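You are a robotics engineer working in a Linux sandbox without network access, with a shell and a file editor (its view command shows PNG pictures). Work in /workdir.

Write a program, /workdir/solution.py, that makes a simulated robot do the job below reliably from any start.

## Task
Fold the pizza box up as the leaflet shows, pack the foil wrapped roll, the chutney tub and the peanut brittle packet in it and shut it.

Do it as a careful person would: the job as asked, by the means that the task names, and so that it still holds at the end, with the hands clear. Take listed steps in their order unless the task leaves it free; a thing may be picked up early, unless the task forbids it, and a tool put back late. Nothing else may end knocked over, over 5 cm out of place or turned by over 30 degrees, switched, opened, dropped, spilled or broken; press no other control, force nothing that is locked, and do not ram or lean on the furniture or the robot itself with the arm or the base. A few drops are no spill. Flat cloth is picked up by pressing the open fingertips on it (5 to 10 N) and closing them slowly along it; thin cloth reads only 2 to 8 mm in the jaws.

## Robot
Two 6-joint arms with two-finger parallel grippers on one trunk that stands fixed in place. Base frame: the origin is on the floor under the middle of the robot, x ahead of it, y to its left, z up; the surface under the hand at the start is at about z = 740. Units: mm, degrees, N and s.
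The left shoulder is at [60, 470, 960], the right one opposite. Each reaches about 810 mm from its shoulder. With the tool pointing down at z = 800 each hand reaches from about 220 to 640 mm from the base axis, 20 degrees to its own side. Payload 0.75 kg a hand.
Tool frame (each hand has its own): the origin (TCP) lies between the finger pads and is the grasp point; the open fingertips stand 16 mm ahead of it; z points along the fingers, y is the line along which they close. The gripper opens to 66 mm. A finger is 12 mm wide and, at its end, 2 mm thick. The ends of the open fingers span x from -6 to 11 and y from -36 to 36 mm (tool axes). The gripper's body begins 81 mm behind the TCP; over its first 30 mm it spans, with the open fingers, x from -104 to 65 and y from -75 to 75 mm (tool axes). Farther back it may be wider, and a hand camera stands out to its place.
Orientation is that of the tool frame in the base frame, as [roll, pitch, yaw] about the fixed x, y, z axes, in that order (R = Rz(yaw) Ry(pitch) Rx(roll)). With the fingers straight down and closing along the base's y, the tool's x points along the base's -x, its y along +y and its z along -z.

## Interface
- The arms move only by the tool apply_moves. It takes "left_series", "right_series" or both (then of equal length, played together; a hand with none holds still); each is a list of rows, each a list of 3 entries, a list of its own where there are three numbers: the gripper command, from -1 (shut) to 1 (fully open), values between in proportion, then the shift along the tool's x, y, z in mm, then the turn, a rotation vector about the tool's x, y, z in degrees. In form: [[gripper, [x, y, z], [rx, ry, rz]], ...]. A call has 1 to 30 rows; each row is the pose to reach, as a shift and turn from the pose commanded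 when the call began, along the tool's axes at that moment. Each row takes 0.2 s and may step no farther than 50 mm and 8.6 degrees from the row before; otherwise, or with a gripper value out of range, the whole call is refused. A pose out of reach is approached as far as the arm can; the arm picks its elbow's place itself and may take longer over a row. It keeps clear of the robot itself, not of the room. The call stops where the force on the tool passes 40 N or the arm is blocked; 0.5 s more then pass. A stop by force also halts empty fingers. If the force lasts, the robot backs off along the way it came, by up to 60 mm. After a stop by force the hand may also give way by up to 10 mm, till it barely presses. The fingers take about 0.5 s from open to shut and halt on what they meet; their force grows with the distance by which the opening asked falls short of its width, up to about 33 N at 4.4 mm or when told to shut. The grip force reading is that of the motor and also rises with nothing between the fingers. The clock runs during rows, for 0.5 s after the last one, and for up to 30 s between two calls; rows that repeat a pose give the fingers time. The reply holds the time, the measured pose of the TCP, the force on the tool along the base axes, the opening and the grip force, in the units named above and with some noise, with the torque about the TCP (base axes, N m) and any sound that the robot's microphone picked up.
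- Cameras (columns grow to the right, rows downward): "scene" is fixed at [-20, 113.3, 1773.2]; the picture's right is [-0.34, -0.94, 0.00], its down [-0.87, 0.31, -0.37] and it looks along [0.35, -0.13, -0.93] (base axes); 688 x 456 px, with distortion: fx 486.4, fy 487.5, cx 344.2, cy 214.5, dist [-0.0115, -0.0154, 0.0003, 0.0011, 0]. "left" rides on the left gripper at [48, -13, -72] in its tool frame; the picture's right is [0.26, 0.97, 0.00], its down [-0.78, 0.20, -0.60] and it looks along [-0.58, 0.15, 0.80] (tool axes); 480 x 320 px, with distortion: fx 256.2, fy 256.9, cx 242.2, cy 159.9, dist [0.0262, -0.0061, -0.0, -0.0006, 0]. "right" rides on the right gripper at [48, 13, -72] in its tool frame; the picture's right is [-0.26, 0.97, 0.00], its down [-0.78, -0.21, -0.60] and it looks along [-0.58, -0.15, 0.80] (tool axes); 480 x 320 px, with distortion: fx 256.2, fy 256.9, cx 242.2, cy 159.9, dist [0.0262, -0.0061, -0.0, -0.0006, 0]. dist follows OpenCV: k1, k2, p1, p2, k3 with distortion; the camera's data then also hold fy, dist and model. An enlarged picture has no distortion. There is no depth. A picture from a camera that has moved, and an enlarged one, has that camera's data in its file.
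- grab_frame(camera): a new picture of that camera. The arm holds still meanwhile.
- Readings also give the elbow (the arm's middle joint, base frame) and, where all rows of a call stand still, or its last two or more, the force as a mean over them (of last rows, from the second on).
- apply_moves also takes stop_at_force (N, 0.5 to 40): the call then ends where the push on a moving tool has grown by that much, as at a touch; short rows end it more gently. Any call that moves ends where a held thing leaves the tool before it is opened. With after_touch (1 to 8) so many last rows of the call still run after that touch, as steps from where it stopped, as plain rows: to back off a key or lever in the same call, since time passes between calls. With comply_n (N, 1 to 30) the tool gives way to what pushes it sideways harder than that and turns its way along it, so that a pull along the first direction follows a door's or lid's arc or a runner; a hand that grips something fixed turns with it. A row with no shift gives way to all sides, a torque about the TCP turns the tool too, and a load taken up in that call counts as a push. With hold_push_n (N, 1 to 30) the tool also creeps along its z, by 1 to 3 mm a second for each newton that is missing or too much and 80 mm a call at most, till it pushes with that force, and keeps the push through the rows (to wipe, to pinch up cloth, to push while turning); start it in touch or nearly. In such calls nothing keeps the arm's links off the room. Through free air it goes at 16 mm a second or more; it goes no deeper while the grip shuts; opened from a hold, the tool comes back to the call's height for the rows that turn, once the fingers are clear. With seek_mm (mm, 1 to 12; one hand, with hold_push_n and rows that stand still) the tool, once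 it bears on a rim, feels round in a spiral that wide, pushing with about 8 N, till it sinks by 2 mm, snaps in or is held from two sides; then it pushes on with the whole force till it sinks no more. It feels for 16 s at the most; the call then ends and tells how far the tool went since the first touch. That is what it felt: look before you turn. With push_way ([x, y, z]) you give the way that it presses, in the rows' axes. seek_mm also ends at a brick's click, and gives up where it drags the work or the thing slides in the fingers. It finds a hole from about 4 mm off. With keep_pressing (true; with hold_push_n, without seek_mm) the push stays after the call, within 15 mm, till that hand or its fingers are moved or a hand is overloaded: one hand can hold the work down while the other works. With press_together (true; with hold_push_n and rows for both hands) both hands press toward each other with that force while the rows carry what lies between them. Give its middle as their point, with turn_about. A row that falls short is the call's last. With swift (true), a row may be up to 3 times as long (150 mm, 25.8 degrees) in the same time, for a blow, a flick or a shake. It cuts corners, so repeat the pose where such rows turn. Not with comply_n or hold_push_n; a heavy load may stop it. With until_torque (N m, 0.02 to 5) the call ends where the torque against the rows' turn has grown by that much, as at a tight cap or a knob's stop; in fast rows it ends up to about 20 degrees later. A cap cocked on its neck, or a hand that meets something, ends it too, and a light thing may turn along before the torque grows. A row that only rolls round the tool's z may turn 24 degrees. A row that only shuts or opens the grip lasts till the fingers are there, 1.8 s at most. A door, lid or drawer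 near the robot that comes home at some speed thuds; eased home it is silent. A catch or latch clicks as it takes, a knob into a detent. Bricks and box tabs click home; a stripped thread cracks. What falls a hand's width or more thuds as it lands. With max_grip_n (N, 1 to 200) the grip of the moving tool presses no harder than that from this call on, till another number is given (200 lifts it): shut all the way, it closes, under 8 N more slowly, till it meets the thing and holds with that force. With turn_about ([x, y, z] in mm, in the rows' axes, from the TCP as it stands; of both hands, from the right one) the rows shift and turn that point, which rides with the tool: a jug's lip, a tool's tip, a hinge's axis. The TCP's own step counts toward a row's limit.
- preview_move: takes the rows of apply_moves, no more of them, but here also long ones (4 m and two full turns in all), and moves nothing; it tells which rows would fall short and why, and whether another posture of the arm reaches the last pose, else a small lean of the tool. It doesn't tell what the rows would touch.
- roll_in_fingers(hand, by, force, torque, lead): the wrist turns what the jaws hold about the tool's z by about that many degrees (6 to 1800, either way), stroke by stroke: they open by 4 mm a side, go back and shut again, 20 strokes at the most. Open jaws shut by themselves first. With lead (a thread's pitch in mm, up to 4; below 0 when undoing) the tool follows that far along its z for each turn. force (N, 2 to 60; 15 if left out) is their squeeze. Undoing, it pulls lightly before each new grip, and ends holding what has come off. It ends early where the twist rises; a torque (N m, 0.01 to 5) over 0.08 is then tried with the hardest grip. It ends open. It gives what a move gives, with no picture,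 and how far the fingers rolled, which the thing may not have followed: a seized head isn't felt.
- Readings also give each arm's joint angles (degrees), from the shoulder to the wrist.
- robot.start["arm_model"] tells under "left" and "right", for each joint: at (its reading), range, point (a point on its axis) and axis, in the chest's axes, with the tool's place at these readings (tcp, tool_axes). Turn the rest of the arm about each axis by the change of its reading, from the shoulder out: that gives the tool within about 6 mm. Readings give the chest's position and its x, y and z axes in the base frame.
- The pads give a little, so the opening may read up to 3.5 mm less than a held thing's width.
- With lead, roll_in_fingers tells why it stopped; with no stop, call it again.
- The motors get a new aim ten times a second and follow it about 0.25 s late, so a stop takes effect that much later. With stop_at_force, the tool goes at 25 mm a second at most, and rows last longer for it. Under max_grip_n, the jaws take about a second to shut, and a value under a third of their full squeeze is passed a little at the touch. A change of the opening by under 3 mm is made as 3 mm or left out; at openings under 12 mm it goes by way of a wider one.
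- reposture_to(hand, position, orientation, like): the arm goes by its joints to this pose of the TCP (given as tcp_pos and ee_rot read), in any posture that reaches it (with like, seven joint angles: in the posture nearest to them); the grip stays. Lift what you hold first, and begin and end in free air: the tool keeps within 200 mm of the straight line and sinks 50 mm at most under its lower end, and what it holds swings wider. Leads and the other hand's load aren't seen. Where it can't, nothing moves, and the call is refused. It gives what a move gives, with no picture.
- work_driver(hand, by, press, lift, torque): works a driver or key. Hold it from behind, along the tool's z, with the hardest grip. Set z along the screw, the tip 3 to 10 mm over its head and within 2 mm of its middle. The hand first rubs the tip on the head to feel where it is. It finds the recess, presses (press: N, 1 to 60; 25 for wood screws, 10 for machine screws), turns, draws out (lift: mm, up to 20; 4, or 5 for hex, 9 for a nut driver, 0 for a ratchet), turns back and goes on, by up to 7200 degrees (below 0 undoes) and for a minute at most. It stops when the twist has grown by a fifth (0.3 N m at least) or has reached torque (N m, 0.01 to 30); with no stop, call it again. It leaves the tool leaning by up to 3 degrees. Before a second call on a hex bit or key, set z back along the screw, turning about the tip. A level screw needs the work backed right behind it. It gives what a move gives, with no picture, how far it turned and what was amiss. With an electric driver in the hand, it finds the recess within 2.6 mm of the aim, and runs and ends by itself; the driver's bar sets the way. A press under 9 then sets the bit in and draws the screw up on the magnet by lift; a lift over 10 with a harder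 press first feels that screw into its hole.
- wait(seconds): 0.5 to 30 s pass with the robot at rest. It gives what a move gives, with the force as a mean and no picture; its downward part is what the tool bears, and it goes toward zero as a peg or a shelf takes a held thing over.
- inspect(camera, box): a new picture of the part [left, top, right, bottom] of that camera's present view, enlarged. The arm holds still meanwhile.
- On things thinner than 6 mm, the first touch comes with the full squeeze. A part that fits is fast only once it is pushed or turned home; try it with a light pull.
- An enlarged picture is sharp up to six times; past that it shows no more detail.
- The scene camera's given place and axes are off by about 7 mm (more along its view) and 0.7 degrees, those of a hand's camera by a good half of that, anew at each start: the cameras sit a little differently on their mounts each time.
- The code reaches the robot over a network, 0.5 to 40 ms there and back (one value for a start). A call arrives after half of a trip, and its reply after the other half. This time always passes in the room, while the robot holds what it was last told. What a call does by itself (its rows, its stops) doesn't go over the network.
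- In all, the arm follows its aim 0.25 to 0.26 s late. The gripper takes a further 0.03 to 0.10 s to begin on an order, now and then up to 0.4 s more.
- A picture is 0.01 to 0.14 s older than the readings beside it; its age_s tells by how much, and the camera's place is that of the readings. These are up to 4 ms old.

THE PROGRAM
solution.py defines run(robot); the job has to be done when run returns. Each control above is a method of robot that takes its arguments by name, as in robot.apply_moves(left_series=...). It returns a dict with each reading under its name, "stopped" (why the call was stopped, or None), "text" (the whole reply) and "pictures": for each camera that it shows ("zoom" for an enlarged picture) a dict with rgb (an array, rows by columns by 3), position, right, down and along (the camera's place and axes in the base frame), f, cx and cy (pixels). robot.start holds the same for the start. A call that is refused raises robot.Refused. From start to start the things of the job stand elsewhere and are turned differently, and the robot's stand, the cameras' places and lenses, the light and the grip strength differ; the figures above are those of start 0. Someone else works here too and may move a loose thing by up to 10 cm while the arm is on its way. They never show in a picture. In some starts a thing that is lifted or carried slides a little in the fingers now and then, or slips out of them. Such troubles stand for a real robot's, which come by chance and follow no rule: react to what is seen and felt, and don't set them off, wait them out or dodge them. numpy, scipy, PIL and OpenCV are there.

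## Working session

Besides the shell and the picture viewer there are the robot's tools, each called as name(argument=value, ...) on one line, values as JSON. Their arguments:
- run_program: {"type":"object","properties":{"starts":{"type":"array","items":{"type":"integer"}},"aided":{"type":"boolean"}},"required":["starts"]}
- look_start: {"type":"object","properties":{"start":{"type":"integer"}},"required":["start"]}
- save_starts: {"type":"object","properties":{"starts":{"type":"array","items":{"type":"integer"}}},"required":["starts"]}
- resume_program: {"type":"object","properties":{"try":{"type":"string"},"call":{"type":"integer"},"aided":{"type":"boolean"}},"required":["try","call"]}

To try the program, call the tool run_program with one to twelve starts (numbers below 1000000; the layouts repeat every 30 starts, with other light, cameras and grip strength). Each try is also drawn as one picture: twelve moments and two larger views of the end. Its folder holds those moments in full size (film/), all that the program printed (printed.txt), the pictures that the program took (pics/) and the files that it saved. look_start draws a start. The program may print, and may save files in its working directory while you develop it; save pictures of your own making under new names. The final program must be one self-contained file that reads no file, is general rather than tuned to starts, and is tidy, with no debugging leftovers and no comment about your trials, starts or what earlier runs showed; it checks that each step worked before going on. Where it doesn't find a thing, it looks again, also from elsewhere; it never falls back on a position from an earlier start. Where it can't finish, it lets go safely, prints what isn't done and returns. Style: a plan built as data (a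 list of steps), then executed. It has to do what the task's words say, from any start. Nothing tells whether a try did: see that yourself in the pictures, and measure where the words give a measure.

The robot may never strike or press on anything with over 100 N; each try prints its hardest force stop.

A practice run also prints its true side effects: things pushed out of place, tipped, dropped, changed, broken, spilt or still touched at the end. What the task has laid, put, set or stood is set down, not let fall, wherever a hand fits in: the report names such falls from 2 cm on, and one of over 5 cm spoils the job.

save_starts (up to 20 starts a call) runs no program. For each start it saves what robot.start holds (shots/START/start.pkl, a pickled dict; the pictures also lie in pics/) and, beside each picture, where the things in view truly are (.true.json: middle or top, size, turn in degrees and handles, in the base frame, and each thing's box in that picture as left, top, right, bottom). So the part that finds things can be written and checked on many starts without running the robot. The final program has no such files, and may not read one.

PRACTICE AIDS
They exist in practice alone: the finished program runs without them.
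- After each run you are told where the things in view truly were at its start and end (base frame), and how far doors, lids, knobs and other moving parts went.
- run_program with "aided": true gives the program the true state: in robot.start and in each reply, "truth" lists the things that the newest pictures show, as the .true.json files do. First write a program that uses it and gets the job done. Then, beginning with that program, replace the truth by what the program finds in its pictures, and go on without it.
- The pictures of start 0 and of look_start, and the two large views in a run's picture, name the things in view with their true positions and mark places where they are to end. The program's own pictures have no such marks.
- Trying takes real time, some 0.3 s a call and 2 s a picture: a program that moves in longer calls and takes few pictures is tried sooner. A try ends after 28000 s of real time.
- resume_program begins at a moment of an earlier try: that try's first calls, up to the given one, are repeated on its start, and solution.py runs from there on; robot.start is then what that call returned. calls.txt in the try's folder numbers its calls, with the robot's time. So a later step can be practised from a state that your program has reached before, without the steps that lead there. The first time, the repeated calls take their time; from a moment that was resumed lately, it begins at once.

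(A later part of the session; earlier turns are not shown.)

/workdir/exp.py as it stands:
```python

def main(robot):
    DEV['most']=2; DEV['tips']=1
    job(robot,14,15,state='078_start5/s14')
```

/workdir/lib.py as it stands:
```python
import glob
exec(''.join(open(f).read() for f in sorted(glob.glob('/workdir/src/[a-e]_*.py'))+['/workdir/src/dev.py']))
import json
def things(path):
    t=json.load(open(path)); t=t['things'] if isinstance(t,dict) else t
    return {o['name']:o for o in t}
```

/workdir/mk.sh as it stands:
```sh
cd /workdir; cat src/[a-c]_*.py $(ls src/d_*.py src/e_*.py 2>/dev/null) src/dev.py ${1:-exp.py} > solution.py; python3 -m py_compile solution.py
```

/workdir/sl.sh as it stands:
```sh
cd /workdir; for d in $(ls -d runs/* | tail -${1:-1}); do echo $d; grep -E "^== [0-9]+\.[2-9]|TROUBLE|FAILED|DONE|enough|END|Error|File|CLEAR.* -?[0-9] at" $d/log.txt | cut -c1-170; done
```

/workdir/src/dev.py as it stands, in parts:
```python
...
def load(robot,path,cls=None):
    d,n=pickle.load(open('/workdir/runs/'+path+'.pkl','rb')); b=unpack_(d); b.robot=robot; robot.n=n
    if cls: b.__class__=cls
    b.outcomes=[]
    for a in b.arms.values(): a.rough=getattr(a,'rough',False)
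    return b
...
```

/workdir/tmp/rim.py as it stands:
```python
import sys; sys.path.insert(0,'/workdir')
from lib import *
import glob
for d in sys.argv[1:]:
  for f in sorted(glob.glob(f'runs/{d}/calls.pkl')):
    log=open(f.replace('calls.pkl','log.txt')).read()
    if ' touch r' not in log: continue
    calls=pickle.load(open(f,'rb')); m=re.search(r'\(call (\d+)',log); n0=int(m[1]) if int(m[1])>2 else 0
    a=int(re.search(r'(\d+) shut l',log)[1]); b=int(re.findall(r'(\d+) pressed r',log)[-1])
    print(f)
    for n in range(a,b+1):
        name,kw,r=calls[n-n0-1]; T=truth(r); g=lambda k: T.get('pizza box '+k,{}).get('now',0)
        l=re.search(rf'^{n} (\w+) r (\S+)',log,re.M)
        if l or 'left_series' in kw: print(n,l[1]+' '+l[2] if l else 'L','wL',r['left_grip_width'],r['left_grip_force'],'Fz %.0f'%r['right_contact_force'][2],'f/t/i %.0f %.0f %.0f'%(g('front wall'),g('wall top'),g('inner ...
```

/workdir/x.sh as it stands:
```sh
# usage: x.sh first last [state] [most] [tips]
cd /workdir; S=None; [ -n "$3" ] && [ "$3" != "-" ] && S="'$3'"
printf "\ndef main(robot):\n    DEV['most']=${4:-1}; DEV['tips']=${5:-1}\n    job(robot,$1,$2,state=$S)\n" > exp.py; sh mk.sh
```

```bash
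cd /workdir && cat runs/079*/log.txt | cut -c1-150; python3 tmp/rim.py '079*'; sh x.sh 0 23 - 9
```

```text
== 14.1 fold the inner wall down into its slots (call 383, 0s)
386 pin r 32,-2,3 -34,-3,3 e -1,-3,-3 w 65.9 0.4 | 371,-105,741 -1 t0 ns=81 fs=81 front=46 inner=84 nfe=81 ffe=83 nbe=83 fbe=84 
387 dragged r 29,20,3 -37,22,3 e 11,-12,-3 w 65.9 0.5 | 369,-83,741 -1 t0 front=44 
392 look 95 370,-81,-1 e2,1,0 ns=83 fs=83 front=47 top=4 inner=82 nfe=85 ffe=87 nbe=85 fbe=84
393 look 96 370,-81,-1 e2,1,0
398 hold r 23,-60,43 -23,-60,42 e 0,0,-2 w 46.1 0.1 | 368,-82,741 -1 t0 ns=89 fs=88 nfe=85 ffe=85 nbe=81 
402 up l 27,90,38 27,57,72 e 2,3,-2 w 47.9 0.4 | 368,-82,742 -1 t0 front=83 nfe=89 ffe=89 fbe=82 
403 (3, 85, 36, 0) l 27,91,36 28,52,62 e 2,3,0 w 47.5 0.3 | 368,-82,741 -1 t0 front=82 top=2 inner=93 
404 (5, 102, 33, 1) l 27,90,33 27,53,50 e 2,2,0 w 41.0 1.1 | inner=108 nbe=80 
405 (8, 120, 29, 3) l 27,89,30 27,56,39 e 2,1,2 w 33.8 1.5 | front=84 top=5 inner=124 
406 (12, 138, 24, 5) l 27,86,29 27,65,33 e 2,-2,5 w 21.2 3.2 | 369,-82,741 -1 t0 front=90 top=8 inner=139 
407 (25, 140, 20, 6) l 27,85,28 27,67,33 e 2,-4,9 w 18.4 11.0 | top=14 
409 shut l 26,86,28 26,77,28 e 1,-2,10 w 8.6 27.1 | 368,-80,741 0 t0 fs=90 top=52 inner=124 nbe=77 fbe=78 
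418 touch r -53,83,56 -53,83,56 e 2,0,0 w 0.0 14.8 | 368,-81,742 0 t1 top=59 inner=120 
420 18 r -53,83,56 -53,83,56 e 2,0,2 w 0.0 13.9 | 367,-80,742 -1 t1 top=61 inner=119 
421 23 r -53,83,55 -53,83,55 e 2,0,1 w 0.0 14.8 | top=65 inner=115 
422 28 r -53,83,54 -53,83,54 e 2,0,0 w 0.0 14.5 | 367,-80,742 0 t1 top=78 inner=102 
TEXT 423 ['heard: click, click']
423 33 r -53,83,54 -53,83,54 e 2,-1,0 w 0.0 14.5 | 368,-80,742 0 t0 top=81 inner=100 
424 38 r -53,82,53 -53,82,53 e 2,-1,-1 w 0.0 13.8 | top=84 inner=96 
425 pressed r -53,82,52 -53,82,52 e 2,-1,-2 w 0.0 14.7 | top=92 inner=88 
434 look 97/100 79/67 79/65 369,-80,-0 e2,0,-0 ns=90 fs=90 front=90 top=90 inner=90 nfe=90 ffe=90
== 15.1 slide the box on (call 434, 989s)
450 look 96 369,59,-0 e1,-1,-0 front=90/89 top=90/89 inner=90/90
DONE call 450
END sim 1009.3 real 71 cpu 3
runs/079_start5/calls.pkl
418 touch -53,83,56 wL 7.9 26.4 Fz 9 f/t/i 90 59 120 sum 269.9 
419 L wL 9.4 3.2 Fz 10 f/t/i 90 59 120 sum 269.1 
420 18 -53,83,56 wL 9.0 2.7 Fz 16 f/t/i 90 61 119 sum 270.0 
421 23 -53,83,55 wL 9.0 3.2 Fz 19 f/t/i 90 65 115 sum 270.0 
422 28 -53,83,54 wL 9.4 3.8 Fz 24 f/t/i 90 78 102 sum 270.0 
423 33 -53,83,54 wL 9.4 3.4 Fz 28 f/t/i 90 81 100 sum 270.1 CLICK
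424 38 -53,82,53 wL 9.4 4.0 Fz 35 f/t/i 90 84 96 sum 270.2 
425 pressed -53,82,52 wL 9.4 3.7 Fz 35 f/t/i 90 92 88 sum 270.3 
```

run_program(starts=[0,1,2,3,6,7,11,18], aided=true)

```text
start 0: the program ran to its end; ended at 1605 s after 736 calls; force stops 2, the hardest at 40 N; side effects: none; picture: runs/080_start0/film.png
truly, at the start (base frame, mm): pizza box middle [356.0, -111.0, 741.0], turned -177.0 degrees; foil wrapped roll middle [491.0, 125.0, 752.0], turned 137.0 degrees; pizza box inside top [356.0, -113.0, 743.0], turned -177.0 degrees; chutney tub middle [352.0, 148.0, 752.0], turned 148.0 degrees; peanut brittle packet middle [301.0, 288.0, 749.0], turned 51.0 degrees; pizza box right side middle [249.0, -117.0, 741.0], turned to -0.0 degrees (shut 90.0, open 0.0); pizza box back wall middle [362.0, -223.0, 741.0], turned to -0.0 degrees (shut 90.0, open 0.0); pizza box right back ear middle [255.0, -228.0, 741.0], turned to 0.0 degrees (shut 90.0, open 0.0); pizza box left side middle [463.0, -105.0, 741.0], turned to -0.0 degrees (shut 90.0, open 0.0); pizza box front wall middle [350.0, 1.0, 741.0], turned to -0.0 degrees (shut 90.0, open 0.0); pizza box inner wall middle [347.0, 58.0, 741.0], turned to -0.0 degrees (shut 90.0, open 0.0); pizza box right front ear middle [243.0, -4.0, 741.0], turned to -0.0 degrees (shut 90.0, open 0.0); pizza box left back ear middle [469.0, -217.0, 741.0], turned to 0.0 degrees (shut 90.0, open 0.0); pizza box wall top middle [349.0, 30.0, 741.0], turned to -0.0 degrees (shut 90.0, open 0.0); pizza box left front ear middle [457.0, 7.0, 741.0], turned to -0.0 degrees (shut 90.0, open 0.0); pizza box lid middle [367.0, -330.0, 741.0], turned to 0.0 degrees (shut 90.0, open 0.0)
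truly, at the end (base frame, mm): pizza box middle [381.0, 47.0, 741.0], turned -180.0 degrees; pizza box wall top middle [381.0, 131.0, 793.0], turned to 75.2 degrees (shut 90.0, open 0.0); pizza box right front ear middle [328.0, 130.0, 767.0], turned to 89.6 degrees (shut 90.0, open 0.0)
truly, parts that move: pizza box right side turns from 90 (shut) to 0 (open) degrees: -0 at the start, -0 to 140.5 on the way, 89.3 at the end; pizza box back wall turns from 90 (shut) to 0 (open) degrees: -0 at the start, -1.2 to 90.5 on the way, 87.6 at the end; pizza box right back ear turns from 90 (shut) to 0 (open) degrees: 0 at the start, -12.2 to 145.2 on the way, 89.8 at the end; pizza box left side turns from 90 (shut) to 0 (open) degrees: -0 at the start, -0 to 141.7 on the way, 89.3 at the end; pizza box front wall turns from 90 (shut) to 0 (open) degrees: -0 at the start, -0.2 to 90.7 on the way, 89.7 at the end; pizza box inner wall turns from 90 (shut) to 0 (open) degrees: -0 at the start, -0 to 144.6 on the way, 103.8 at the end; pizza box right front ear turns from 90 (shut) to 0 (open) degrees: -0 at the start, -12.2 to 145.1 on the way, 89.6 at the end; pizza box left back ear turns from 90 (shut) to 0 (open) degrees: 0 at the start, -14.7 to 144.7 on the way, 89.8 at the end

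start 1: the program ran to its end; ended at 1274 s after 600 calls; force stops 0; side effects: none; picture: runs/080_start1/film.png
truly, at the start (base frame, mm): pizza box middle [364.0, -181.0, 741.0], turned 177.0 degrees; foil wrapped roll middle [472.0, 162.0, 752.0], turned -88.0 degrees; pizza box inside top [364.0, -183.0, 743.0], turned 177.0 degrees; chutney tub middle [500.0, 32.0, 752.0], turned -2.0 degrees; peanut brittle packet middle [233.0, 72.0, 749.0], turned -178.0 degrees; pizza box right side middle [257.0, -176.0, 741.0], turned to -0.0 degrees (shut 90.0, open 0.0); pizza box front wall middle [369.0, -69.0, 741.0], turned to -0.0 degrees (shut 90.0, open 0.0); pizza box right front ear middle [262.0, -64.0, 741.0], turned to -0.0 degrees (shut 90.0, open 0.0); pizza box wall top middle [371.0, -40.0, 741.0], turned to -0.0 degrees (shut 90.0, open 0.0); pizza box inner wall middle [372.0, -12.0, 741.0], turned to -0.0 degrees (shut 90.0, open 0.0); pizza box left side middle [471.0, -187.0, 741.0], turned to -0.0 degrees (shut 90.0, open 0.0); pizza box back wall middle [358.0, -294.0, 741.0], turned to -0.0 degrees (shut 90.0, open 0.0); pizza box left front ear middle [476.0, -74.0, 741.0], turned to -0.0 degrees (shut 90.0, open 0.0); pizza box right back ear middle [252.0, -288.0, 741.0], turned to 0.0 degrees (shut 90.0, open 0.0); pizza box left back ear middle [465.0, -298.0, 741.0], turned to 0.0 degrees (shut 90.0, open 0.0); pizza box lid middle [353.0, -401.0, 741.0], turned to 0.0 degrees (shut 90.0, open 0.0)
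truly, at the end (base frame, mm): pizza box middle [338.0, -63.0, 741.0], turned 180.0 degrees; foil wrapped roll middle [473.0, 201.0, 752.0], turned 180.0 degrees; pizza box inside top [338.0, -65.0, 743.0], turned 180.0 degrees; chutney tub middle [369.0, 209.0, 752.0], turned -92.0 degrees; peanut brittle packet middle [273.0, 204.0, 749.0], turned 180.0 degrees; pizza box lid flap middle [337.0, -385.0, 742.0], turned to 0.0 degrees (shut 90.0, open 0.0); pizza box right lid wing middle [241.0, -286.0, 742.0], turned to 0.1 degrees (shut 90.0, open 0.0); pizza box lid middle [338.0, -283.0, 741.0], turned to -0.0 degrees (shut 90.0, open 0.0); pizza box left lid wing middle [434.0, -286.0, 742.0], turned to 0.1 degrees (shut 90.0, open 0.0)
truly, parts that move: pizza box right side turns from 90 (shut) to 0 (open) degrees: -0 at the start, -0 to 142.1 on the way, 89.2 at the end; pizza box front wall turns from 90 (shut) to 0 (open) degrees: -0 at the start, -0.2 to 90.7 on the way, 89.4 at the end; pizza box right front ear turns from 90 (shut) to 0 (open) degrees: -0 at the start, -16.4 to 144.4 on the way, 89.6 at the end; pizza box wall top turns from 90 (shut) to 0 (open) degrees: -0 at the start, -0.5 to 89.5 on the way, 86.7 at the end; pizza box inner wall turns from 90 (shut) to 0 (open) degrees: -0 at the start, -0 to 140.5 on the way, 92.5 at the end; pizza box left side turns from 90 (shut) to 0 (open) degrees: -0 at the start, -0 to 142.3 on the way, 91.5 at the end; pizza box back wall turns from 90 (shut) to 0 (open) degrees: -0 at the start, -1.3 to 2.1 on the way, 0 at the end; pizza box left front ear turns from 90 (shut) to 0 (open) degrees: -0 at the start, -16.7 to 143.8 on the way, 89.6 at the end
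FAILED fold the inner wall down into its slots

start 2: the program ran to its end; ended at 106 s after 50 calls; force stops 0; side effects: none; picture: runs/080_start2/film.png
truly, at the start (base frame, mm): pizza box middle [301.0, -276.0, 741.0], turned 173.0 degrees; foil wrapped roll middle [419.0, 8.0, 752.0], turned -118.0 degrees; pizza box inside top [301.0, -278.0, 743.0], turned 173.0 degrees; chutney tub middle [257.0, 2.0, 752.0], turned -86.0 degrees; peanut brittle packet middle [300.0, 86.0, 749.0], turned 60.0 degrees; pizza box inner wall middle [321.0, -108.0, 741.0], turned to -0.0 degrees (shut 90.0, open 0.0); pizza box left side middle [408.0, -289.0, 741.0], turned to -0.0 degrees (shut 90.0, open 0.0); pizza box left back ear middle [395.0, -400.0, 741.0], turned to 0.0 degrees (shut 90.0, open 0.0); pizza box wall top middle [317.0, -136.0, 741.0], turned to -0.0 degrees (shut 90.0, open 0.0); pizza box back wall middle [288.0, -388.0, 741.0], turned to -0.0 degrees (shut 90.0, open 0.0); pizza box front wall middle [314.0, -165.0, 741.0], turned to -0.0 degrees (shut 90.0, open 0.0); pizza box left front ear middle [420.0, -177.0, 741.0], turned to -0.0 degrees (shut 90.0, open 0.0); pizza box right front ear middle [208.0, -152.0, 741.0], turned to -0.0 degrees (shut 90.0, open 0.0); pizza box right side middle [195.0, -264.0, 741.0], turned to -0.0 degrees (shut 90.0, open 0.0); pizza box left lid wing middle [372.0, -509.0, 741.0], turned to 0.0 degrees (shut 90.0, open 0.0); pizza box right back ear middle [182.0, -375.0, 741.0], turned to 0.0 degrees (shut 90.0, open 0.0)
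truly, at the end (base frame, mm): pizza box middle [301.0, -276.0, 741.0], turned 173.0 degrees; foil wrapped roll middle [419.0, 8.0, 752.0], turned -118.0 degrees; pizza box inside top [301.0, -278.0, 743.0], turned 173.0 degrees; chutney tub middle [257.0, 2.0, 752.0], turned -86.0 degrees; peanut brittle packet middle [300.0, 86.0, 749.0], turned 60.0 degrees; pizza box lid flap middle [264.0, -596.0, 741.0], turned to 0.0 degrees (shut 90.0, open 0.0); pizza box lid middle [276.0, -494.0, 741.0], turned to 0.0 degrees (shut 90.0, open 0.0); pizza box left lid wing middle [372.0, -509.0, 741.0], turned to 0.0 degrees (shut 90.0, open 0.0); pizza box right lid wing middle [179.0, -486.0, 741.0], turned to 0.0 degrees (shut 90.0, open 0.0); pizza box back wall middle [288.0, -388.0, 741.0], turned to -0.0 degrees (shut 90.0, open 0.0); pizza box left back ear middle [395.0, -400.0, 741.0], turned to 0.0 degrees (shut 90.0, open 0.0); pizza box right back ear middle [182.0, -375.0, 741.0], turned to 0.0 degrees (shut 90.0, open 0.0); pizza box left side middle [408.0, -289.0, 741.0], turned to -0.0 degrees (shut 90.0, open 0.0); pizza box right side middle [195.0, -264.0, 741.0], turned to -0.0 degrees (shut 90.0, open 0.0)
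truly, parts that move: pizza box inner wall turns from 90 (shut) to 0 (open) degrees: -0 at the start, -0 to -0 on the way, -0 at the end; pizza box left side turns from 90 (shut) to 0 (open) degrees: -0 at the start, -0 to -0 on the way, -0 at the end; pizza box left back ear turns from 90 (shut) to 0 (open) degrees: 0 at the start, 0 to 0 on the way, 0 at the end; pizza box wall top turns from 90 (shut) to 0 (open) degrees: -0 at the start, -0 to -0 on the way, -0 at the end; pizza box back wall turns from 90 (shut) to 0 (open) degrees: -0 at the start, -0 to -0 on the way, -0 at the end; pizza box front wall turns from 90 (shut) to 0 (open) degrees: -0 at the start, -0 to -0 on the way, -0 at the end; pizza box left front ear turns from 90 (shut) to 0 (open) degrees: -0 at the start, -0 to -0 on the way, -0 at the end; pizza box right front ear turns from 90 (shut) to 0 (open) degrees: -0 at the start, -0 to -0 on the way, -0 at the end
FAILED check the arms against the cameras

start 3: the program ran to its end; ended at 175 s after 89 calls; force stops 3, the hardest at 40 N; side effects: none; picture: runs/080_start3/film.png
truly, at the start (base frame, mm): pizza box middle [326.0, -250.0, 741.0], turned -177.0 degrees; foil wrapped roll middle [435.0, -7.0, 752.0], turned 173.0 degrees; pizza box inside top [326.0, -251.0, 743.0], turned -177.0 degrees; chutney tub middle [355.0, 228.0, 752.0], turned 129.0 degrees; peanut brittle packet middle [533.0, 137.0, 749.0], turned 122.0 degrees; pizza box front wall middle [321.0, -138.0, 741.0], turned to -0.0 degrees (shut 90.0, open 0.0); pizza box wall top middle [319.0, -109.0, 741.0], turned to -0.0 degrees (shut 90.0, open 0.0); pizza box inner wall middle [318.0, -80.0, 741.0], turned to -0.0 degrees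 (shut 90.0, open 0.0); pizza box left front ear middle [427.0, -132.0, 741.0], turned to -0.0 degrees (shut 90.0, open 0.0); pizza box right front ear middle [214.0, -143.0, 741.0], turned to -0.0 degrees (shut 90.0, open 0.0); pizza box left side middle [433.0, -244.0, 741.0], turned to -0.0 degrees (shut 90.0, open 0.0); pizza box right side middle [219.0, -255.0, 741.0], turned to -0.0 degrees (shut 90.0, open 0.0); pizza box back wall middle [332.0, -362.0, 741.0], turned to -0.0 degrees (shut 90.0, open 0.0); pizza box left back ear middle [439.0, -356.0, 741.0], turned to 0.0 degrees (shut 90.0, open 0.0); pizza box lid middle [337.0, -469.0, 741.0], turned to 0.0 degrees (shut 90.0, open 0.0); pizza box left lid wing middle [434.0, -467.0, 741.0], turned to 0.0 degrees (shut 90.0, open 0.0)
truly, at the end (base frame, mm): pizza box middle [375.0, -151.0, 741.0], turned -179.0 degrees; foil wrapped roll middle [454.0, 235.0, 752.0], turned -179.0 degrees; pizza box inside top [376.0, -153.0, 743.0], turned -179.0 degrees; chutney tub middle [355.0, 228.0, 752.0], turned 129.0 degrees; peanut brittle packet middle [567.0, 261.0, 749.0], turned 91.0 degrees; pizza box lid flap middle [380.0, -473.0, 742.0], turned to 0.0 degrees (shut 90.0, open 0.0); pizza box right lid wing middle [282.0, -375.0, 742.0], turned to 0.0 degrees (shut 90.0, open 0.0); pizza box lid middle [379.0, -371.0, 741.0], turned to -0.0 degrees (shut 90.0, open 0.0); pizza box left lid wing middle [476.0, -373.0, 742.0], turned to 0.2 degrees (shut 90.0, open 0.0); pizza box right back ear middle [270.0, -265.0, 742.0], turned to 0.3 degrees (shut 90.0, open 0.0); pizza box back wall middle [377.0, -264.0, 741.0], turned to 0.0 degrees (shut 90.0, open 0.0); pizza box left back ear middle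 [484.0, -262.0, 742.0], turned to 0.7 degrees (shut 90.0, open 0.0)
truly, parts that move: pizza box front wall turns from 90 (shut) to 0 (open) degrees: -0 at the start, -0 to 0.2 on the way, 0.2 at the end; pizza box wall top turns from 90 (shut) to 0 (open) degrees: -0 at the start, -0 to -0 on the way, 0 at the end; pizza box inner wall turns from 90 (shut) to 0 (open) degrees: -0 at the start, -0 to -0 on the way, 0 at the end; pizza box left front ear turns from 90 (shut) to 0 (open) degrees: -0 at the start, -0 to 0.3 on the way, 0.3 at the end; pizza box right front ear turns from 90 (shut) to 0 (open) degrees: -0 at the start, -0 to 0.2 on the way, 0.2 at the end; pizza box left side turns from 90 (shut) to 0 (open) degrees: -0 at the start, -0 to 0.5 on the way, 0.5 at the end; pizza box right side turns from 90 (shut) to 0 (open) degrees: -0 at the start, -0 to 0.6 on the way, 0.6 at the end; pizza box back wall turns from 90 (shut) to 0 (open) degrees: -0 at the start, -0 to -0 on the way, 0 at the end
FAILED slide the blank into place

start 6: the program ran to its end; ended at 1713 s after 839 calls; force stops 0; side effects: none; picture: runs/080_start6/film.png
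truly, at the start (base frame, mm): pizza box middle [445.0, -153.0, 741.0], turned 171.0 degrees; foil wrapped roll middle [532.0, 95.0, 752.0], turned 56.0 degrees; pizza box inside top [445.0, -154.0, 743.0], turned 171.0 degrees; chutney tub middle [352.0, 74.0, 752.0], turned -47.0 degrees; peanut brittle packet middle [390.0, 207.0, 749.0], turned -50.0 degrees; pizza box right side middle [339.0, -137.0, 741.0], turned to -0.0 degrees (shut 90.0, open 0.0); pizza box right front ear middle [356.0, -25.0, 741.0], turned to -0.0 degrees (shut 90.0, open 0.0); pizza box right back ear middle [322.0, -247.0, 741.0], turned to 0.0 degrees (shut 90.0, open 0.0); pizza box front wall middle [462.0, -42.0, 741.0], turned to -0.0 degrees (shut 90.0, open 0.0); pizza box back wall middle [428.0, -264.0, 741.0], turned to -0.0 degrees (shut 90.0, open 0.0); pizza box wall top middle [466.0, -13.0, 741.0], turned to -0.0 degrees (shut 90.0, open 0.0); pizza box inner wall middle [471.0, 15.0, 741.0], turned to -0.0 degrees (shut 90.0, open 0.0); pizza box left side middle [551.0, -169.0, 741.0], turned to -0.0 degrees (shut 90.0, open 0.0); pizza box right lid wing middle [316.0, -358.0, 741.0], turned to 0.0 degrees (shut 90.0, open 0.0); pizza box left front ear middle [568.0, -58.0, 741.0], turned to -0.0 degrees (shut 90.0, open 0.0); pizza box left back ear middle [534.0, -279.0, 741.0], turned to 0.0 degrees (shut 90.0, open 0.0)
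truly, at the end (base frame, mm): pizza box middle [370.0, 43.0, 741.0], turned 180.0 degrees; foil wrapped roll middle [506.0, 109.0, 778.0], turned 5.0 degrees; pizza box inside top [370.0, 42.0, 743.0], turned 180.0 degrees; chutney tub middle [293.0, 216.0, 752.0], turned -47.0 degrees; peanut brittle packet middle [391.0, 227.0, 749.0], turned -91.0 degrees; pizza box lid flap middle [370.0, -211.0, 893.0], turned to 56.7 degrees (shut 90.0, open 0.0); pizza box wall top middle [370.0, 127.0, 793.0], turned to 74.6 degrees (shut 90.0, open 0.0); pizza box right front ear middle [318.0, 127.0, 768.0], turned to 89.6 degrees (shut 90.0, open 0.0); pizza box front wall middle [370.0, 130.0, 767.0], turned to 89.7 degrees (shut 90.0, open 0.0)
truly, parts that move: pizza box right side turns from 90 (shut) to 0 (open) degrees: -0 at the start, -0 to 140.4 on the way, 88.7 at the end; pizza box right front ear turns from 90 (shut) to 0 (open) degrees: -0 at the start, -12 to 142.9 on the way, 89.6 at the end; pizza box right back ear turns from 90 (shut) to 0 (open) degrees: 0 at the start, -12 to 147.2 on the way, 85.7 at the end; pizza box front wall turns from 90 (shut) to 0 (open) degrees: -0 at the start, -0.2 to 90.6 on the way, 89.7 at the end; pizza box back wall turns from 90 (shut) to 0 (open) degrees: -0 at the start, -1.1 to 82.9 on the way, 34.1 at the end; pizza box wall top turns from 90 (shut) to 0 (open) degrees: -0 at the start, -0.8 to 87.7 on the way, 74.6 at the end; pizza box inner wall turns from 90 (shut) to 0 (open) degrees: -0 at the start, -0 to 143.2 on the way, 104.3 at the end; pizza box left side turns from 90 (shut) to 0 (open) degrees: -0 at the start, -0 to 140.7 on the way, 88.5 at the end
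FAILED pack the foil wrapped roll

start 7: the program ran to its end; ended at 1664 s after 769 calls; force stops 0; side effects: none; picture: runs/080_start7/film.png
truly, at the start (base frame, mm): pizza box middle [381.0, -192.0, 741.0], turned 150.0 degrees; foil wrapped roll middle [437.0, 108.0, 752.0], turned 105.0 degrees; pizza box inside top [380.0, -193.0, 743.0], turned 150.0 degrees; chutney tub middle [355.0, 216.0, 752.0], turned 121.0 degrees; peanut brittle packet middle [298.0, 75.0, 749.0], turned 148.0 degrees; pizza box right front ear middle [345.0, -40.0, 741.0], turned to -0.0 degrees (shut 90.0, open 0.0); pizza box right side middle [288.0, -137.0, 741.0], turned to -0.0 degrees (shut 90.0, open 0.0); pizza box front wall middle [437.0, -95.0, 741.0], turned to -0.0 degrees (shut 90.0, open 0.0); pizza box right back ear middle [232.0, -234.0, 741.0], turned to 0.0 degrees (shut 90.0, open 0.0); pizza box inner wall middle [466.0, -45.0, 741.0], turned to -0.0 degrees (shut 90.0, open 0.0); pizza box wall top middle [452.0, -70.0, 741.0], turned to -0.0 degrees (shut 90.0, open 0.0); pizza box back wall middle [324.0, -288.0, 741.0], turned to -0.0 degrees (shut 90.0, open 0.0); pizza box left side middle [473.0, -246.0, 741.0], turned to -0.0 degrees (shut 90.0, open 0.0); pizza box left front ear middle [530.0, -149.0, 741.0], turned to -0.0 degrees (shut 90.0, open 0.0); pizza box left back ear middle [416.0, -342.0, 741.0], turned to 0.0 degrees (shut 90.0, open 0.0); pizza box right lid wing middle [185.0, -335.0, 741.0], turned to 0.0 degrees (shut 90.0, open 0.0)
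truly, at the end (base frame, mm): pizza box wall top middle [370.0, 131.0, 793.0], turned to 80.0 degrees (shut 90.0, open 0.0); pizza box right front ear middle [318.0, 131.0, 767.0], turned to 89.6 degrees (shut 90.0, open 0.0); pizza box front wall middle [370.0, 135.0, 767.0], turned to 89.5 degrees (shut 90.0, open 0.0)
truly, parts that move: pizza box right front ear turns from 90 (shut) to 0 (open) degrees: -0 at the start, -10.2 to 144 on the way, 89.6 at the end; pizza box right side turns from 90 (shut) to 0 (open) degrees: -0 at the start, -0 to 139.5 on the way, 89.2 at the end; pizza box front wall turns from 90 (shut) to 0 (open) degrees: -0 at the start, -0.2 to 90.6 on the way, 89.5 at the end; pizza box right back ear turns from 90 (shut) to 0 (open) degrees: 0 at the start, -10.2 to 146.7 on the way, 89.6 at the end; pizza box inner wall turns from 90 (shut) to 0 (open) degrees: -0 at the start, -0 to 140.3 on the way, 99.1 at the end; pizza box wall top turns from 90 (shut) to 0 (open) degrees: -0 at the start, -0.6 to 89.8 on the way, 80 at the end; pizza box back wall turns from 90 (shut) to 0 (open) degrees: -0 at the start, -1.3 to 90.5 on the way, 87.5 at the end; pizza box left side turns from 90 (shut) to 0 (open) degrees: -0 at the start, -0 to 141.4 on the way, 89.2 at the end

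start 11: the program ran to its end; ended at 1923 s after 887 calls; force stops 0; side effects: none; picture: runs/080_start11/film.png
truly, at the start (base frame, mm): pizza box middle [383.0, -116.0, 741.0], turned 176.0 degrees; foil wrapped roll middle [588.0, 205.0, 752.0], turned 161.0 degrees; pizza box inside top [383.0, -118.0, 743.0], turned 176.0 degrees; chutney tub middle [416.0, 208.0, 752.0], turned -101.0 degrees; peanut brittle packet middle [579.0, 107.0, 749.0], turned 173.0 degrees; pizza box right side middle [276.0, -109.0, 741.0], turned to -0.0 degrees (shut 90.0, open 0.0); pizza box right back ear middle [269.0, -220.0, 741.0], turned to 0.0 degrees (shut 90.0, open 0.0); pizza box back wall middle [375.0, -228.0, 741.0], turned to -0.0 degrees (shut 90.0, open 0.0); pizza box right front ear middle [284.0, 3.0, 741.0], turned to -0.0 degrees (shut 90.0, open 0.0); pizza box front wall middle [390.0, -4.0, 741.0], turned to -0.0 degrees (shut 90.0, open 0.0); pizza box inner wall middle [394.0, 53.0, 741.0], turned to -0.0 degrees (shut 90.0, open 0.0); pizza box wall top middle [392.0, 25.0, 741.0], turned to -0.0 degrees (shut 90.0, open 0.0); pizza box left side middle [490.0, -123.0, 741.0], turned to -0.0 degrees (shut 90.0, open 0.0); pizza box left back ear middle [482.0, -235.0, 741.0], turned to 0.0 degrees (shut 90.0, open 0.0); pizza box left front ear middle [497.0, -11.0, 741.0], turned to -0.0 degrees (shut 90.0, open 0.0); pizza box lid middle [368.0, -335.0, 741.0], turned to 0.0 degrees (shut 90.0, open 0.0)
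truly, at the end (base frame, mm): pizza box middle [368.0, 53.0, 741.0], turned 180.0 degrees; pizza box wall top middle [368.0, 136.0, 793.0], turned to 79.2 degrees (shut 90.0, open 0.0); pizza box right front ear middle [316.0, 137.0, 767.0], turned to 89.6 degrees (shut 90.0, open 0.0); pizza box front wall middle [368.0, 140.0, 767.0], turned to 89.5 degrees (shut 90.0, open 0.0); pizza box inner wall middle [368.0, 133.0, 769.0], turned to 99.8 degrees (shut 90.0, open 0.0); pizza box lid flap middle [368.0, 128.0, 772.0], turned to 87.3 degrees (shut 90.0, open 0.0)
truly, parts that move: pizza box right side turns from 90 (shut) to 0 (open) degrees: -0 at the start, -0 to 141.2 on the way, 89.2 at the end; pizza box right back ear turns from 90 (shut) to 0 (open) degrees: 0 at the start, -13.7 to 145.2 on the way, 89.6 at the end; pizza box back wall turns from 90 (shut) to 0 (open) degrees: -0 at the start, -1.4 to 90.5 on the way, 87.5 at the end; pizza box right front ear turns from 90 (shut) to 0 (open) degrees: -0 at the start, -13.8 to 144.7 on the way, 89.6 at the end; pizza box front wall turns from 90 (shut) to 0 (open) degrees: -0 at the start, -0.2 to 90.7 on the way, 89.5 at the end; pizza box inner wall turns from 90 (shut) to 0 (open) degrees: -0 at the start, -0 to 141.5 on the way, 99.8 at the end; pizza box wall top turns from 90 (shut) to 0 (open) degrees: -0 at the start, -0.5 to 89 on the way, 79.2 at the end; pizza box left side turns from 90 (shut) to 0 (open) degrees: -0 at the start, -0 to 140.3 on the way, 89.2 at the end

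start 18: the program ran to its end; ended at 106 s after 50 calls; force stops 0; side effects: none; picture: runs/080_start18/film.png
truly, at the start (base frame, mm): pizza box middle [249.0, -238.0, 741.0], turned 170.0 degrees; foil wrapped roll middle [535.0, 38.0, 752.0], turned 145.0 degrees; pizza box inside top [249.0, -240.0, 743.0], turned 170.0 degrees; chutney tub middle [449.0, -65.0, 752.0], turned -12.0 degrees; peanut brittle packet middle [262.0, 76.0, 749.0], turned -91.0 degrees; pizza box left back ear middle [335.0, -367.0, 741.0], turned to 0.0 degrees (shut 90.0, open 0.0); pizza box inner wall middle [279.0, -71.0, 741.0], turned to -0.0 degrees (shut 90.0, open 0.0); pizza box left lid wing middle [305.0, -474.0, 741.0], turned to 0.0 degrees (shut 90.0, open 0.0); pizza box wall top middle [274.0, -99.0, 741.0], turned to -0.0 degrees (shut 90.0, open 0.0); pizza box front wall middle [269.0, -128.0, 741.0], turned to -0.0 degrees (shut 90.0, open 0.0); pizza box left side middle [355.0, -257.0, 741.0], turned to -0.0 degrees (shut 90.0, open 0.0); pizza box right front ear middle [163.0, -109.0, 741.0], turned to -0.0 degrees (shut 90.0, open 0.0); leaflet middle [661.0, -312.0, 873.0], turned -72.0 degrees; pizza box back wall middle [229.0, -349.0, 741.0], turned to -0.0 degrees (shut 90.0, open 0.0); pizza box lid middle [211.0, -454.0, 741.0], turned to 0.0 degrees (shut 90.0, open 0.0); pizza box left front ear middle [374.0, -146.0, 741.0], turned to -0.0 degrees (shut 90.0, open 0.0)
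truly, at the end (base frame, mm): pizza box middle [249.0, -238.0, 741.0], turned 170.0 degrees; foil wrapped roll middle [535.0, 38.0, 752.0], turned 145.0 degrees; pizza box inside top [249.0, -240.0, 743.0], turned 170.0 degrees; chutney tub middle [449.0, -65.0, 752.0], turned -12.0 degrees; peanut brittle packet middle [262.0, 76.0, 749.0], turned -91.0 degrees; pizza box lid flap middle [193.0, -555.0, 741.0], turned to 0.0 degrees (shut 90.0, open 0.0); pizza box left lid wing middle [305.0, -474.0, 741.0], turned to 0.0 degrees (shut 90.0, open 0.0); pizza box lid middle [211.0, -454.0, 741.0], turned to 0.0 degrees (shut 90.0, open 0.0); pizza box left back ear middle [335.0, -367.0, 741.0], turned to 0.0 degrees (shut 90.0, open 0.0); pizza box back wall middle [229.0, -349.0, 741.0], turned to -0.0 degrees (shut 90.0, open 0.0); pizza box left side middle [355.0, -257.0, 741.0], turned to -0.0 degrees (shut 90.0, open 0.0)
truly, parts that move: pizza box left back ear turns from 90 (shut) to 0 (open) degrees: 0 at the start, 0 to 0 on the way, 0 at the end; pizza box inner wall turns from 90 (shut) to 0 (open) degrees: -0 at the start, -0 to -0 on the way, -0 at the end; pizza box left lid wing turns from 90 (shut) to 0 (open) degrees: 0 at the start, 0 to 0 on the way, 0 at the end; pizza box wall top turns from 90 (shut) to 0 (open) degrees: -0 at the start, -0 to -0 on the way, -0 at the end; pizza box front wall turns from 90 (shut) to 0 (open) degrees: -0 at the start, -0 to -0 on the way, -0 at the end; pizza box left side turns from 90 (shut) to 0 (open) degrees: -0 at the start, -0 to -0 on the way, -0 at the end; pizza box right front ear turns from 90 (shut) to 0 (open) degrees: -0 at the start, -0 to -0 on the way, -0 at the end; pizza box back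 wall turns from 90 (shut) to 0 (open) degrees: -0 at the start, -0 to -0 on the way, -0 at the end
FAILED check the arms against the cameras
```

```bash
cd /workdir; sh sl.sh 8 | cut -c1-140
```

```text
runs/080_start0
TROUBLE 67 stopped in row 3 (right hand): the force on the tool passed its limit at 40 N (the readings are from after the stop)
== 5.2 slide the blank into place (call 70, 115s)
TROUBLE 75 stopped in row 3 (right hand): the force on the tool passed its limit at 40 N (the readings are from after the stop)
== 5.3 slide the blank into place (call 78, 135s)
TROUBLE 430 left hand out of reach, approached as far as the arm can: row 1 (row 1: the arm can't take that pose from this posture
== 15.2 slide the box on (call 433, 950s)
DONE call 736
END sim 1605.1 real 814 cpu 29
runs/080_start1
TROUBLE 333 right hand out of reach, approached as far as the arm can: row 1 (row 1: the arm would meet the robot's body
== 10.2 turn the back ears in (call 338, 705s)
TROUBLE 481 right hand out of reach, approached as far as the arm can: row 6 (row 6: the arm would meet the robot's body
== 14.2 fold the inner wall down into its slots (call 486, 1058s)
TROUBLE 520 right hand out of reach, approached as far as the arm can: row 1 (row 1: the arm would meet the robot's body
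== 14.3 fold the inner wall down into its slots (call 525, 1132s)
TROUBLE 556 right hand out of reach, approached as far as the arm can: row 2 (row 2: the arm would meet the robot's body
   CLEAR 557 9 at 0/7
== 14.4 fold the inner wall down into its slots (call 561, 1202s)
TROUBLE 595 right hand out of reach, approached as far as the arm can: row 2 (row 2: the arm would meet the robot's body
FAILED fold the inner wall down into its slots right hand out of reach, approached as far as the arm can: row 2 (row 2: the arm would meet t
END sim 1274.3 real 633 cpu 23
runs/080_start11
TROUBLE 112 the box does not slide into place
== 5.2 slide the blank into place (call 113, 222s)
== 17.2 fold the far wing in (call 645, 1399s)
DONE call 887
END sim 1922.6 real 943 cpu 33
runs/080_start18
== 1.2 check the arms against the cameras (call 20, 40s)
== 1.3 check the arms against the cameras (call 35, 73s)
FAILED check the arms against the cameras it did not come out right
END sim 106.1 real 46 cpu 3
runs/080_start2
== 1.2 check the arms against the cameras (call 20, 40s)
== 1.3 check the arms against the cameras (call 35, 73s)
FAILED check the arms against the cameras it did not come out right
END sim 106.2 real 46 cpu 4
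runs/080_start3
TROUBLE 70 stopped in row 4 (right hand): the force on the tool passed its limit at 40 N (the readings are from after the stop)
== 5.2 slide the blank into place (call 73, 134s)
TROUBLE 78 stopped in row 6 (right hand): the force on the tool passed its limit at 40 N (the readings are from after the stop)
== 5.3 slide the blank into place (call 81, 154s)
TROUBLE 86 stopped in row 7 (right hand): the force on the tool passed its limit at 40 N (the readings are from after the stop)
FAILED slide the blank into place stopped in row 7 (right hand): the force on the tool passed its limit at 40 N (the readings are from after
END sim 175.1 real 82 cpu 5
runs/080_start6
TROUBLE 39 stopped in row 4 (left hand): the held thing left the tool
== 2.2 put the foil wrapped roll out of the way (call 42, 71s)
TROUBLE 717 stopped in row 18 (left hand): the held thing left the tool
== 20.2 pack the foil wrapped roll (call 721, 1584s)
TROUBLE 754 the foil wrapped roll is not in sight
== 20.3 pack the foil wrapped roll (call 755, 1625s)
TROUBLE 775 the foil wrapped roll is not in sight
== 20.4 pack the foil wrapped roll (call 776, 1647s)
TROUBLE 796 the foil wrapped roll is not in sight
== 20.5 pack the foil wrapped roll (call 797, 1669s)
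TROUBLE 817 the foil wrapped roll is not in sight
== 20.6 pack the foil wrapped roll (call 818, 1691s)
TROUBLE 838 the foil wrapped roll is not in sight
FAILED pack the foil wrapped roll the foil wrapped roll is not in sight
END sim 1713.3 real 831 cpu 32
runs/080_start7
DONE call 769
END sim 1664.3 real 848 cpu 28
```

```bash
cd /workdir && for s in 0 3 11; do echo start $s; sed -n '/== 5.1/,/== 6.1/p' runs/080_start$s/log.txt | grep -v "^STOP\|^TEXT" | sed -E 's/ (ns|fs|[nf][fb]e|[nf]w)=[^ ]+//g' | cut -c1-110; done; for s in 2 18; do sed -n '1,9p' runs/080_start$s/log.txt; done; cat > tmp/calls.py <<'EOF'
import sys; sys.path.insert(0,'/workdir')
from lib import *
calls=pickle.load(open(glob.glob(f'runs/{sys.argv[1]}/calls.pkl')[0],'rb')); h=sys.argv[2]
for n in range(int(sys.argv[3]),int(sys.argv[4])+1):
    name,kw,r=calls[n-1]
    if h+'_tcp_pos' in r: print(n,name[:5],len(kw.get(h+'_series',[])),r[h+'_tcp_pos'],r[h+'_ee_rot'],'F',r[h+'_contact_force'],'w',r[h+'_grip_width'],r[h+'_grip_force'],(r.get('stopped') or '')[:30])
EOF
python3 tmp/calls.py 080_start3 right 66 70;python3 tmp/calls.py 080_start0 right 63 67; python3 tmp/calls.py 080_start11 right 74 79
```

```text
start 0
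== 5.1 slide the blank into place (call 63, 95s)
66 pin r 31,1,6 -35,0,6 e -2,0,0 w 66.0 0.0 | 
TROUBLE 67 stopped in row 3 (right hand): the force on the tool passed its limit at 40 N (the readings are fro
70 look 99 352,-110,2 e-6,-2,-1
== 5.2 slide the blank into place (call 70, 115s)
74 pin r 31,0,6 -35,0,6 e -2,0,0 w 66.0 0.1 | 359,-108,741 3 t0 
TROUBLE 75 stopped in row 3 (right hand): the force on the tool passed its limit at 40 N (the readings are fro
78 look 100 354,-107,2 e-6,-1,-1
== 5.3 slide the blank into place (call 78, 135s)
82 pin r 31,1,6 -35,0,6 e -2,1,0 w 65.7 0.0 | 361,-105,741 3 t0 
83 dragged r 49,21,6 -17,23,6 e -1,-7,0 w 66.0 0.1 | 377,-83,741 1 t0 
88 look 100 372,-83,0 e-6,-2,-1
== 6.1 check the arms at the working place (call 88, 157s)
start 3
== 5.1 slide the blank into place (call 66, 116s)
69 pin r 30,1,4 -35,0,4 e -2,0,-2 w 65.9 0.1 | 
TROUBLE 70 stopped in row 4 (right hand): the force on the tool passed its limit at 40 N (the readings are fro
73 look 100 329,-237,2 e-9,-3,-0
== 5.2 slide the blank into place (call 73, 134s)
77 pin r 31,-1,4 -34,-1,4 e -2,-1,-2 w 65.9 0.1 | 338,-234,741 2 t0 
TROUBLE 78 stopped in row 6 (right hand): the force on the tool passed its limit at 40 N (the readings are fro
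81 look 100 348,-200,1 e-9,-3,-1
== 5.3 slide the blank into place (call 81, 154s)
85 pin r 31,1,4 -35,1,4 e -2,1,-2 w 65.9 0.0 | 356,-197,741 2 t0 
TROUBLE 86 stopped in row 7 (right hand): the force on the tool passed its limit at 40 N (the readings are fro
89 look 100 367,-155,0 e-8,-4,-1
FAILED slide the blank into place stopped in row 7 (right hand): the force on the tool passed its limit at 40 
END sim 175.1 real 82 cpu 5
start 11
== 5.1 slide the blank into place (call 67, 113s)
70 pin r 30,-1,2 -36,-1,3 e -3,-1,-4 w 66.1 0.1 | 
71 dragged r 25,25,2 -41,23,3 e 10,-11,-4 w 66.1 0.0 | 380,-91,741 -2 t0 
76 look 99 382,-87,-2 e4,1,0
79 pin r 29,-2,2 -37,-2,3 e -4,-2,-4 w 65.8 0.0 | 378,-88,741 -2 t0 
80 dragged r 29,-2,2 -37,-3,3 e 8,-11,-4 w 66.1 0.0 | 
85 look 99 381,-86,-2 e4,1,0
88 pin r 29,-2,2 -37,-2,3 e -4,-2,-4 w 66.1 0.2 | 377,-87,741 -2 t0 
89 dragged r 29,-2,2 -37,-2,3 e 8,-10,-3 w 66.1 0.0 | 
94 look 99 381,-85,-2 e4,2,0
97 pin r 31,-2,2 -35,-2,2 e -2,-2,-4 w 66.1 0.1 | 
98 dragged r 31,-2,2 -35,-2,3 e 9,-9,-4 w 66.1 0.0 | 
103 look 99 380,-84,-2 e4,2,0
106 pin r 31,-2,2 -36,-2,2 e -3,-2,-4 w 66.1 0.2 | 376,-86,741 -2 t0 
107 dragged r 30,-2,2 -36,-2,2 e 7,-8,-4 w 66.1 0.0 | 
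112 look 100 379,-84,-1 e4,1,-0
TROUBLE 112 the box does not slide into place
113 look 99 379,-84,-1 e4,1,-0
== 5.2 slide the blank into place (call 113, 222s)
== 6.1 check the arms at the working place (call 113, 222s)
== 0.1 find the blank (call 2, 2s)
5 look 99 293,-276,-7 e-8,0,0
== 1.1 check the arms against the cameras (call 5, 6s)
8 cal l 0.97 -36,180,78 d [-2.2 13.  -4.7]
11 cal l 0.99 -10,218,88 d [ 0.7 -0.7  0.5]
14 cal l 0.92 -49,149,84 d [0.1 0.  0.1]
18 cal r 1.00 0,-241,90 d [-10.5  -3.6   0.2]
20 look 100 294,-275,-6 e-7,1,1
== 1.2 check the arms against the cameras (call 20, 40s)
== 0.1 find the blank (call 2, 2s)
5 look 100 260,-237,-11 e11,1,-1
== 1.1 check the arms against the cameras (call 5, 5s)
8 cal l 0.90 -21,148,91 d [ 7.8 -3.4 -1.2]
11 cal l 0.99 -18,219,88 d [ 0.4  1.4 -0.1]
14 cal l 0.98 -43,131,92 d [ 0.1  0.2 -1. ]
18 cal r 1.00 35,-326,162 d [ 0.4 -0.7 -2.9]
20 look 100 252,-243,-11 e3,-5,-1
== 1.2 check the arms against the cameras (call 20, 40s)
67 apply 25 [328.7, -254.1, 906.7] [177.4, -23.4, 90.0] F [1.1, -0.1, 3.6] w 65.9 0.1 
68 apply 5 [330.2, -262.3, 770.6] [177.1, -20.4, 89.4] F [1.6, 0.4, 4.0] w 65.9 0.1 
69 apply 7 [329.9, -262.8, 761.2] [176.8, -20.1, 90.1] F [-2.7, 0.7, 12.2] w 65.9 0.1 
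70 apply 16 [342.5, -244.3, 762.6] [177.1, -20.6, 88.6] F [6.8, 3.6, -0.8] w 65.9 0.0 stopped in row 4 (right hand):
64 apply 29 [354.7, -111.6, 901.0] [178.0, -21.7, 90.4] F [-7.4, -6.9, 1.5] w 66.0 0.0 
65 apply 5 [355.0, -114.0, 768.5] [177.5, -20.8, 90.6] F [1.2, 1.1, 4.6] w 66.0 0.1 
66 apply 7 [354.5, -113.8, 760.9] [177.3, -20.8, 90.6] F [2.8, 2.6, 20.2] w 66.0 0.0 
67 apply 5 [357.7, -110.9, 761.7] [177.7, -20.5, 90.6] F [5.4, 5.1, 1.1] w 65.7 0.1 stopped in row 3 (right hand):
74 apply 30 [288.2, -545.2, 996.9] [179.5, 0.0, 176.1] F [7.6, -1.9, 0.8] w 66.1 0.1 
75 apply 2 [264.5, -559.6, 998.5] [-179.7, -1.3, -178.2] F [8.3, -2.5, 0.9] w 66.1 0.1 
77 apply 30 [375.3, -97.8, 901.0] [179.6, -18.9, 90.7] F [-7.0, -6.7, 0.9] w 66.1 0.1 
78 apply 5 [375.2, -97.4, 768.5] [179.6, -19.0, 90.6] F [1.8, 1.4, 3.9] w 66.1 0.1 
79 apply 7 [373.7, -98.4, 758.3] [180.0, -18.7, 90.8] F [-3.2, -2.6, 15.3] w 65.8 0.0 
```

```bash
cd /workdir && sed -n '/== 2.1/,/== 3.1/p;/== 20.1/,/== 20.2/p' runs/080_start6/log.txt | sed -E 's/ (ns|fs|[nf][fb]e|[nf]w)=[^ ]+//g' | cut -c1-150; python3 tmp/calls.py 080_start6 left 37 39; python3 tmp/calls.py 080_start6 left 715 718; python3 - <<'EOF'
import pickle
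c=pickle.load(open('/workdir/runs/080_start6/calls.pkl','rb'))
for n in (39,717):
    print([l for l in c[n-1][2]['text'].split('\n') if not l.startswith(('left','right','chest','time'))])
    print([ (o['centre'],o['yaw'],o['tilt']) for k in (n-2,n-1,n+2) for o in (c[k][2].get('truth') or {'things':[]})['things'] if 'roll' in o['name']] if isinstance(c[n][2].get('truth'),dict) else [ (o['centre'],o['yaw'],o['tilt']) for k in (n-2,n-1,n+2) for o in c[k][2].get('truth') or [] if 'roll' in o['name']])
EOF
ls runs/080_start6/pics | tail -3; grep -n "TROUBLE 430" -B3 runs/080_start0/log.txt | cut -c1-260; python3 tmp/calls.py 080_start0 left 424 430
```

```text
== 2.1 put the foil wrapped roll out of the way (call 26, 44s)
30 spot f 529,90 d3,4,-1 true 532,95,752
38 took l 68,249,15 35,264,8 e 2,0,2 w 36.7 4.2 | 445,-153,741 -9 t0 
STOP 39 stopped in row 4 (left hand): the held thing left the tool; the commanded pose is now the measured one
TROUBLE 39 stopped in row 4 (left hand): the held thing left the tool
42 look 98 446,-152,-9 e1,1,0
== 2.2 put the foil wrapped roll out of the way (call 42, 71s)
47 spot f 534,89 d2,2,-0 true 537,93,753
52 took l 73,244,13 40,259,5 e 2,-2,-1 w 36.5 3.4 | 445,-153,742 -9 t0 
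56 down l 37,348,19 33,382,11 e 3,-3,6 w 35.0 5.5 | 
== 3.1 put the chutney tub out of the way (call 62, 105s)
== 20.1 pack the foil wrapped roll (call 704, 1548s)
709 spot f 533,203 None true 535,207,752
712 spot f 533,203 d2,5,0 true 535,207,752
716 took l 163,150,4 162,185,4 e 0,0,-2 w 34.8 6.1 | back=37 
STOP 717 stopped in row 18 (left hand): the held thing left the tool; the commanded pose is now the measured one
TROUBLE 717 stopped in row 18 (left hand): the held thing left the tool
721 look 66 341,19,10 e1,0,-1
== 20.2 pack the foil wrapped roll (call 721, 1584s)
37 apply 1 [530.2, 94.5, 769.0] [168.4, 0.1, 56.7] F [-13.9, 11.2, 3.6] w 57.1 0.0 
38 apply 3 [531.0, 94.8, 769.2] [168.5, 0.1, 56.8] F [-13.0, 10.5, 2.6] w 36.7 4.2 
39 apply 15 [531.9, 95.9, 804.3] [167.7, 0.3, 56.4] F [-12.6, 9.7, 1.8] w 22.6 0.0 stopped in row 4 (left hand): 
715 apply 4 [532.8, 207.6, 763.4] [179.7, -0.1, 0.8] F [0.8, 0.0, 3.4] w 59.8 0.0 
716 apply 3 [532.5, 208.4, 761.7] [-180.0, 0.0, 1.0] F [0.9, 0.0, 4.6] w 34.8 6.1 
717 apply 27 [425.1, 72.2, 831.5] [-179.8, -0.1, 0.0] F [1.9, 0.3, 0.1] w 13.0 0.0 stopped in row 18 (left hand):
718 apply 8 [424.8, 71.5, 898.9] [-179.6, 0.1, 0.0] F [2.3, -2.0, -5.0] w 24.7 0.0 
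['stopped in row 4 (left hand): the held thing left the tool; the commanded pose is now the measured one']
[([534.0, 94.0, 752.0], 57.0, 1), ([537.0, 93.0, 753.0], 57.0, 1), ([537.0, 93.0, 753.0], 57.0, 1)]
['stopped in row 18 (left hand): the held thing left the tool; the commanded pose is now the measured one']
[([535.0, 208.0, 752.0], 1.0, 0), ([459.0, 108.0, 779.0], 16.0, 29), ([459.0, 108.0, 779.0], 16.0, 29)]
895_left.png
897_zoom.json
897_zoom.png
128-416 look 97/100 81/70 71/66 373,-81,-2 e-9,-4,-1 ns=90 fs=91 front=90 top=90 inner=90 nfe=90 ffe=90
129-== 15.1 slide the box on (call 416, 927s)
130-TEXT 430 ["left hand out of reach, approached as far as the arm can: row 1 (row 1: the arm can't take that pose from this posture; short by 0.0 mm and 3.0 degrees)"]
131:TROUBLE 430 left hand out of reach, approached as far as the arm can: row 1 (row 1: the arm can't take that pose from this posture
424 apply 1 [385.6, 3.5, 784.7] [179.4, 1.6, 178.0] F [2.4, -3.8, -6.1] w 32.9 0.1 
425 apply 3 [385.9, 1.9, 788.5] [179.6, 2.0, 177.7] F [3.4, -4.1, 0.1] w 8.7 22.7 
426 apply 12 [379.2, 140.7, 788.8] [179.8, 1.9, 179.1] F [9.3, -10.6, 0.3] w 8.7 22.8 
427 apply 1 [379.4, 141.0, 788.6] [-180.0, 1.8, 179.0] F [-1.2, -0.6, 12.7] w 8.7 23.0 
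428 apply 1 [379.4, 141.1, 788.5] [-179.7, 1.8, 179.1] F [-3.9, 1.8, 17.4] w 8.7 22.5 
429 apply 1 [379.4, 141.2, 788.5] [-179.7, 1.8, 179.1] F [-5.4, 1.2, 17.2] w 8.7 22.7 
430 apply 5 [379.3, 141.1, 788.6] [-179.7, 1.8, 179.1] F [1.0, -1.8, 0.6] w 33.8 0.1 
```

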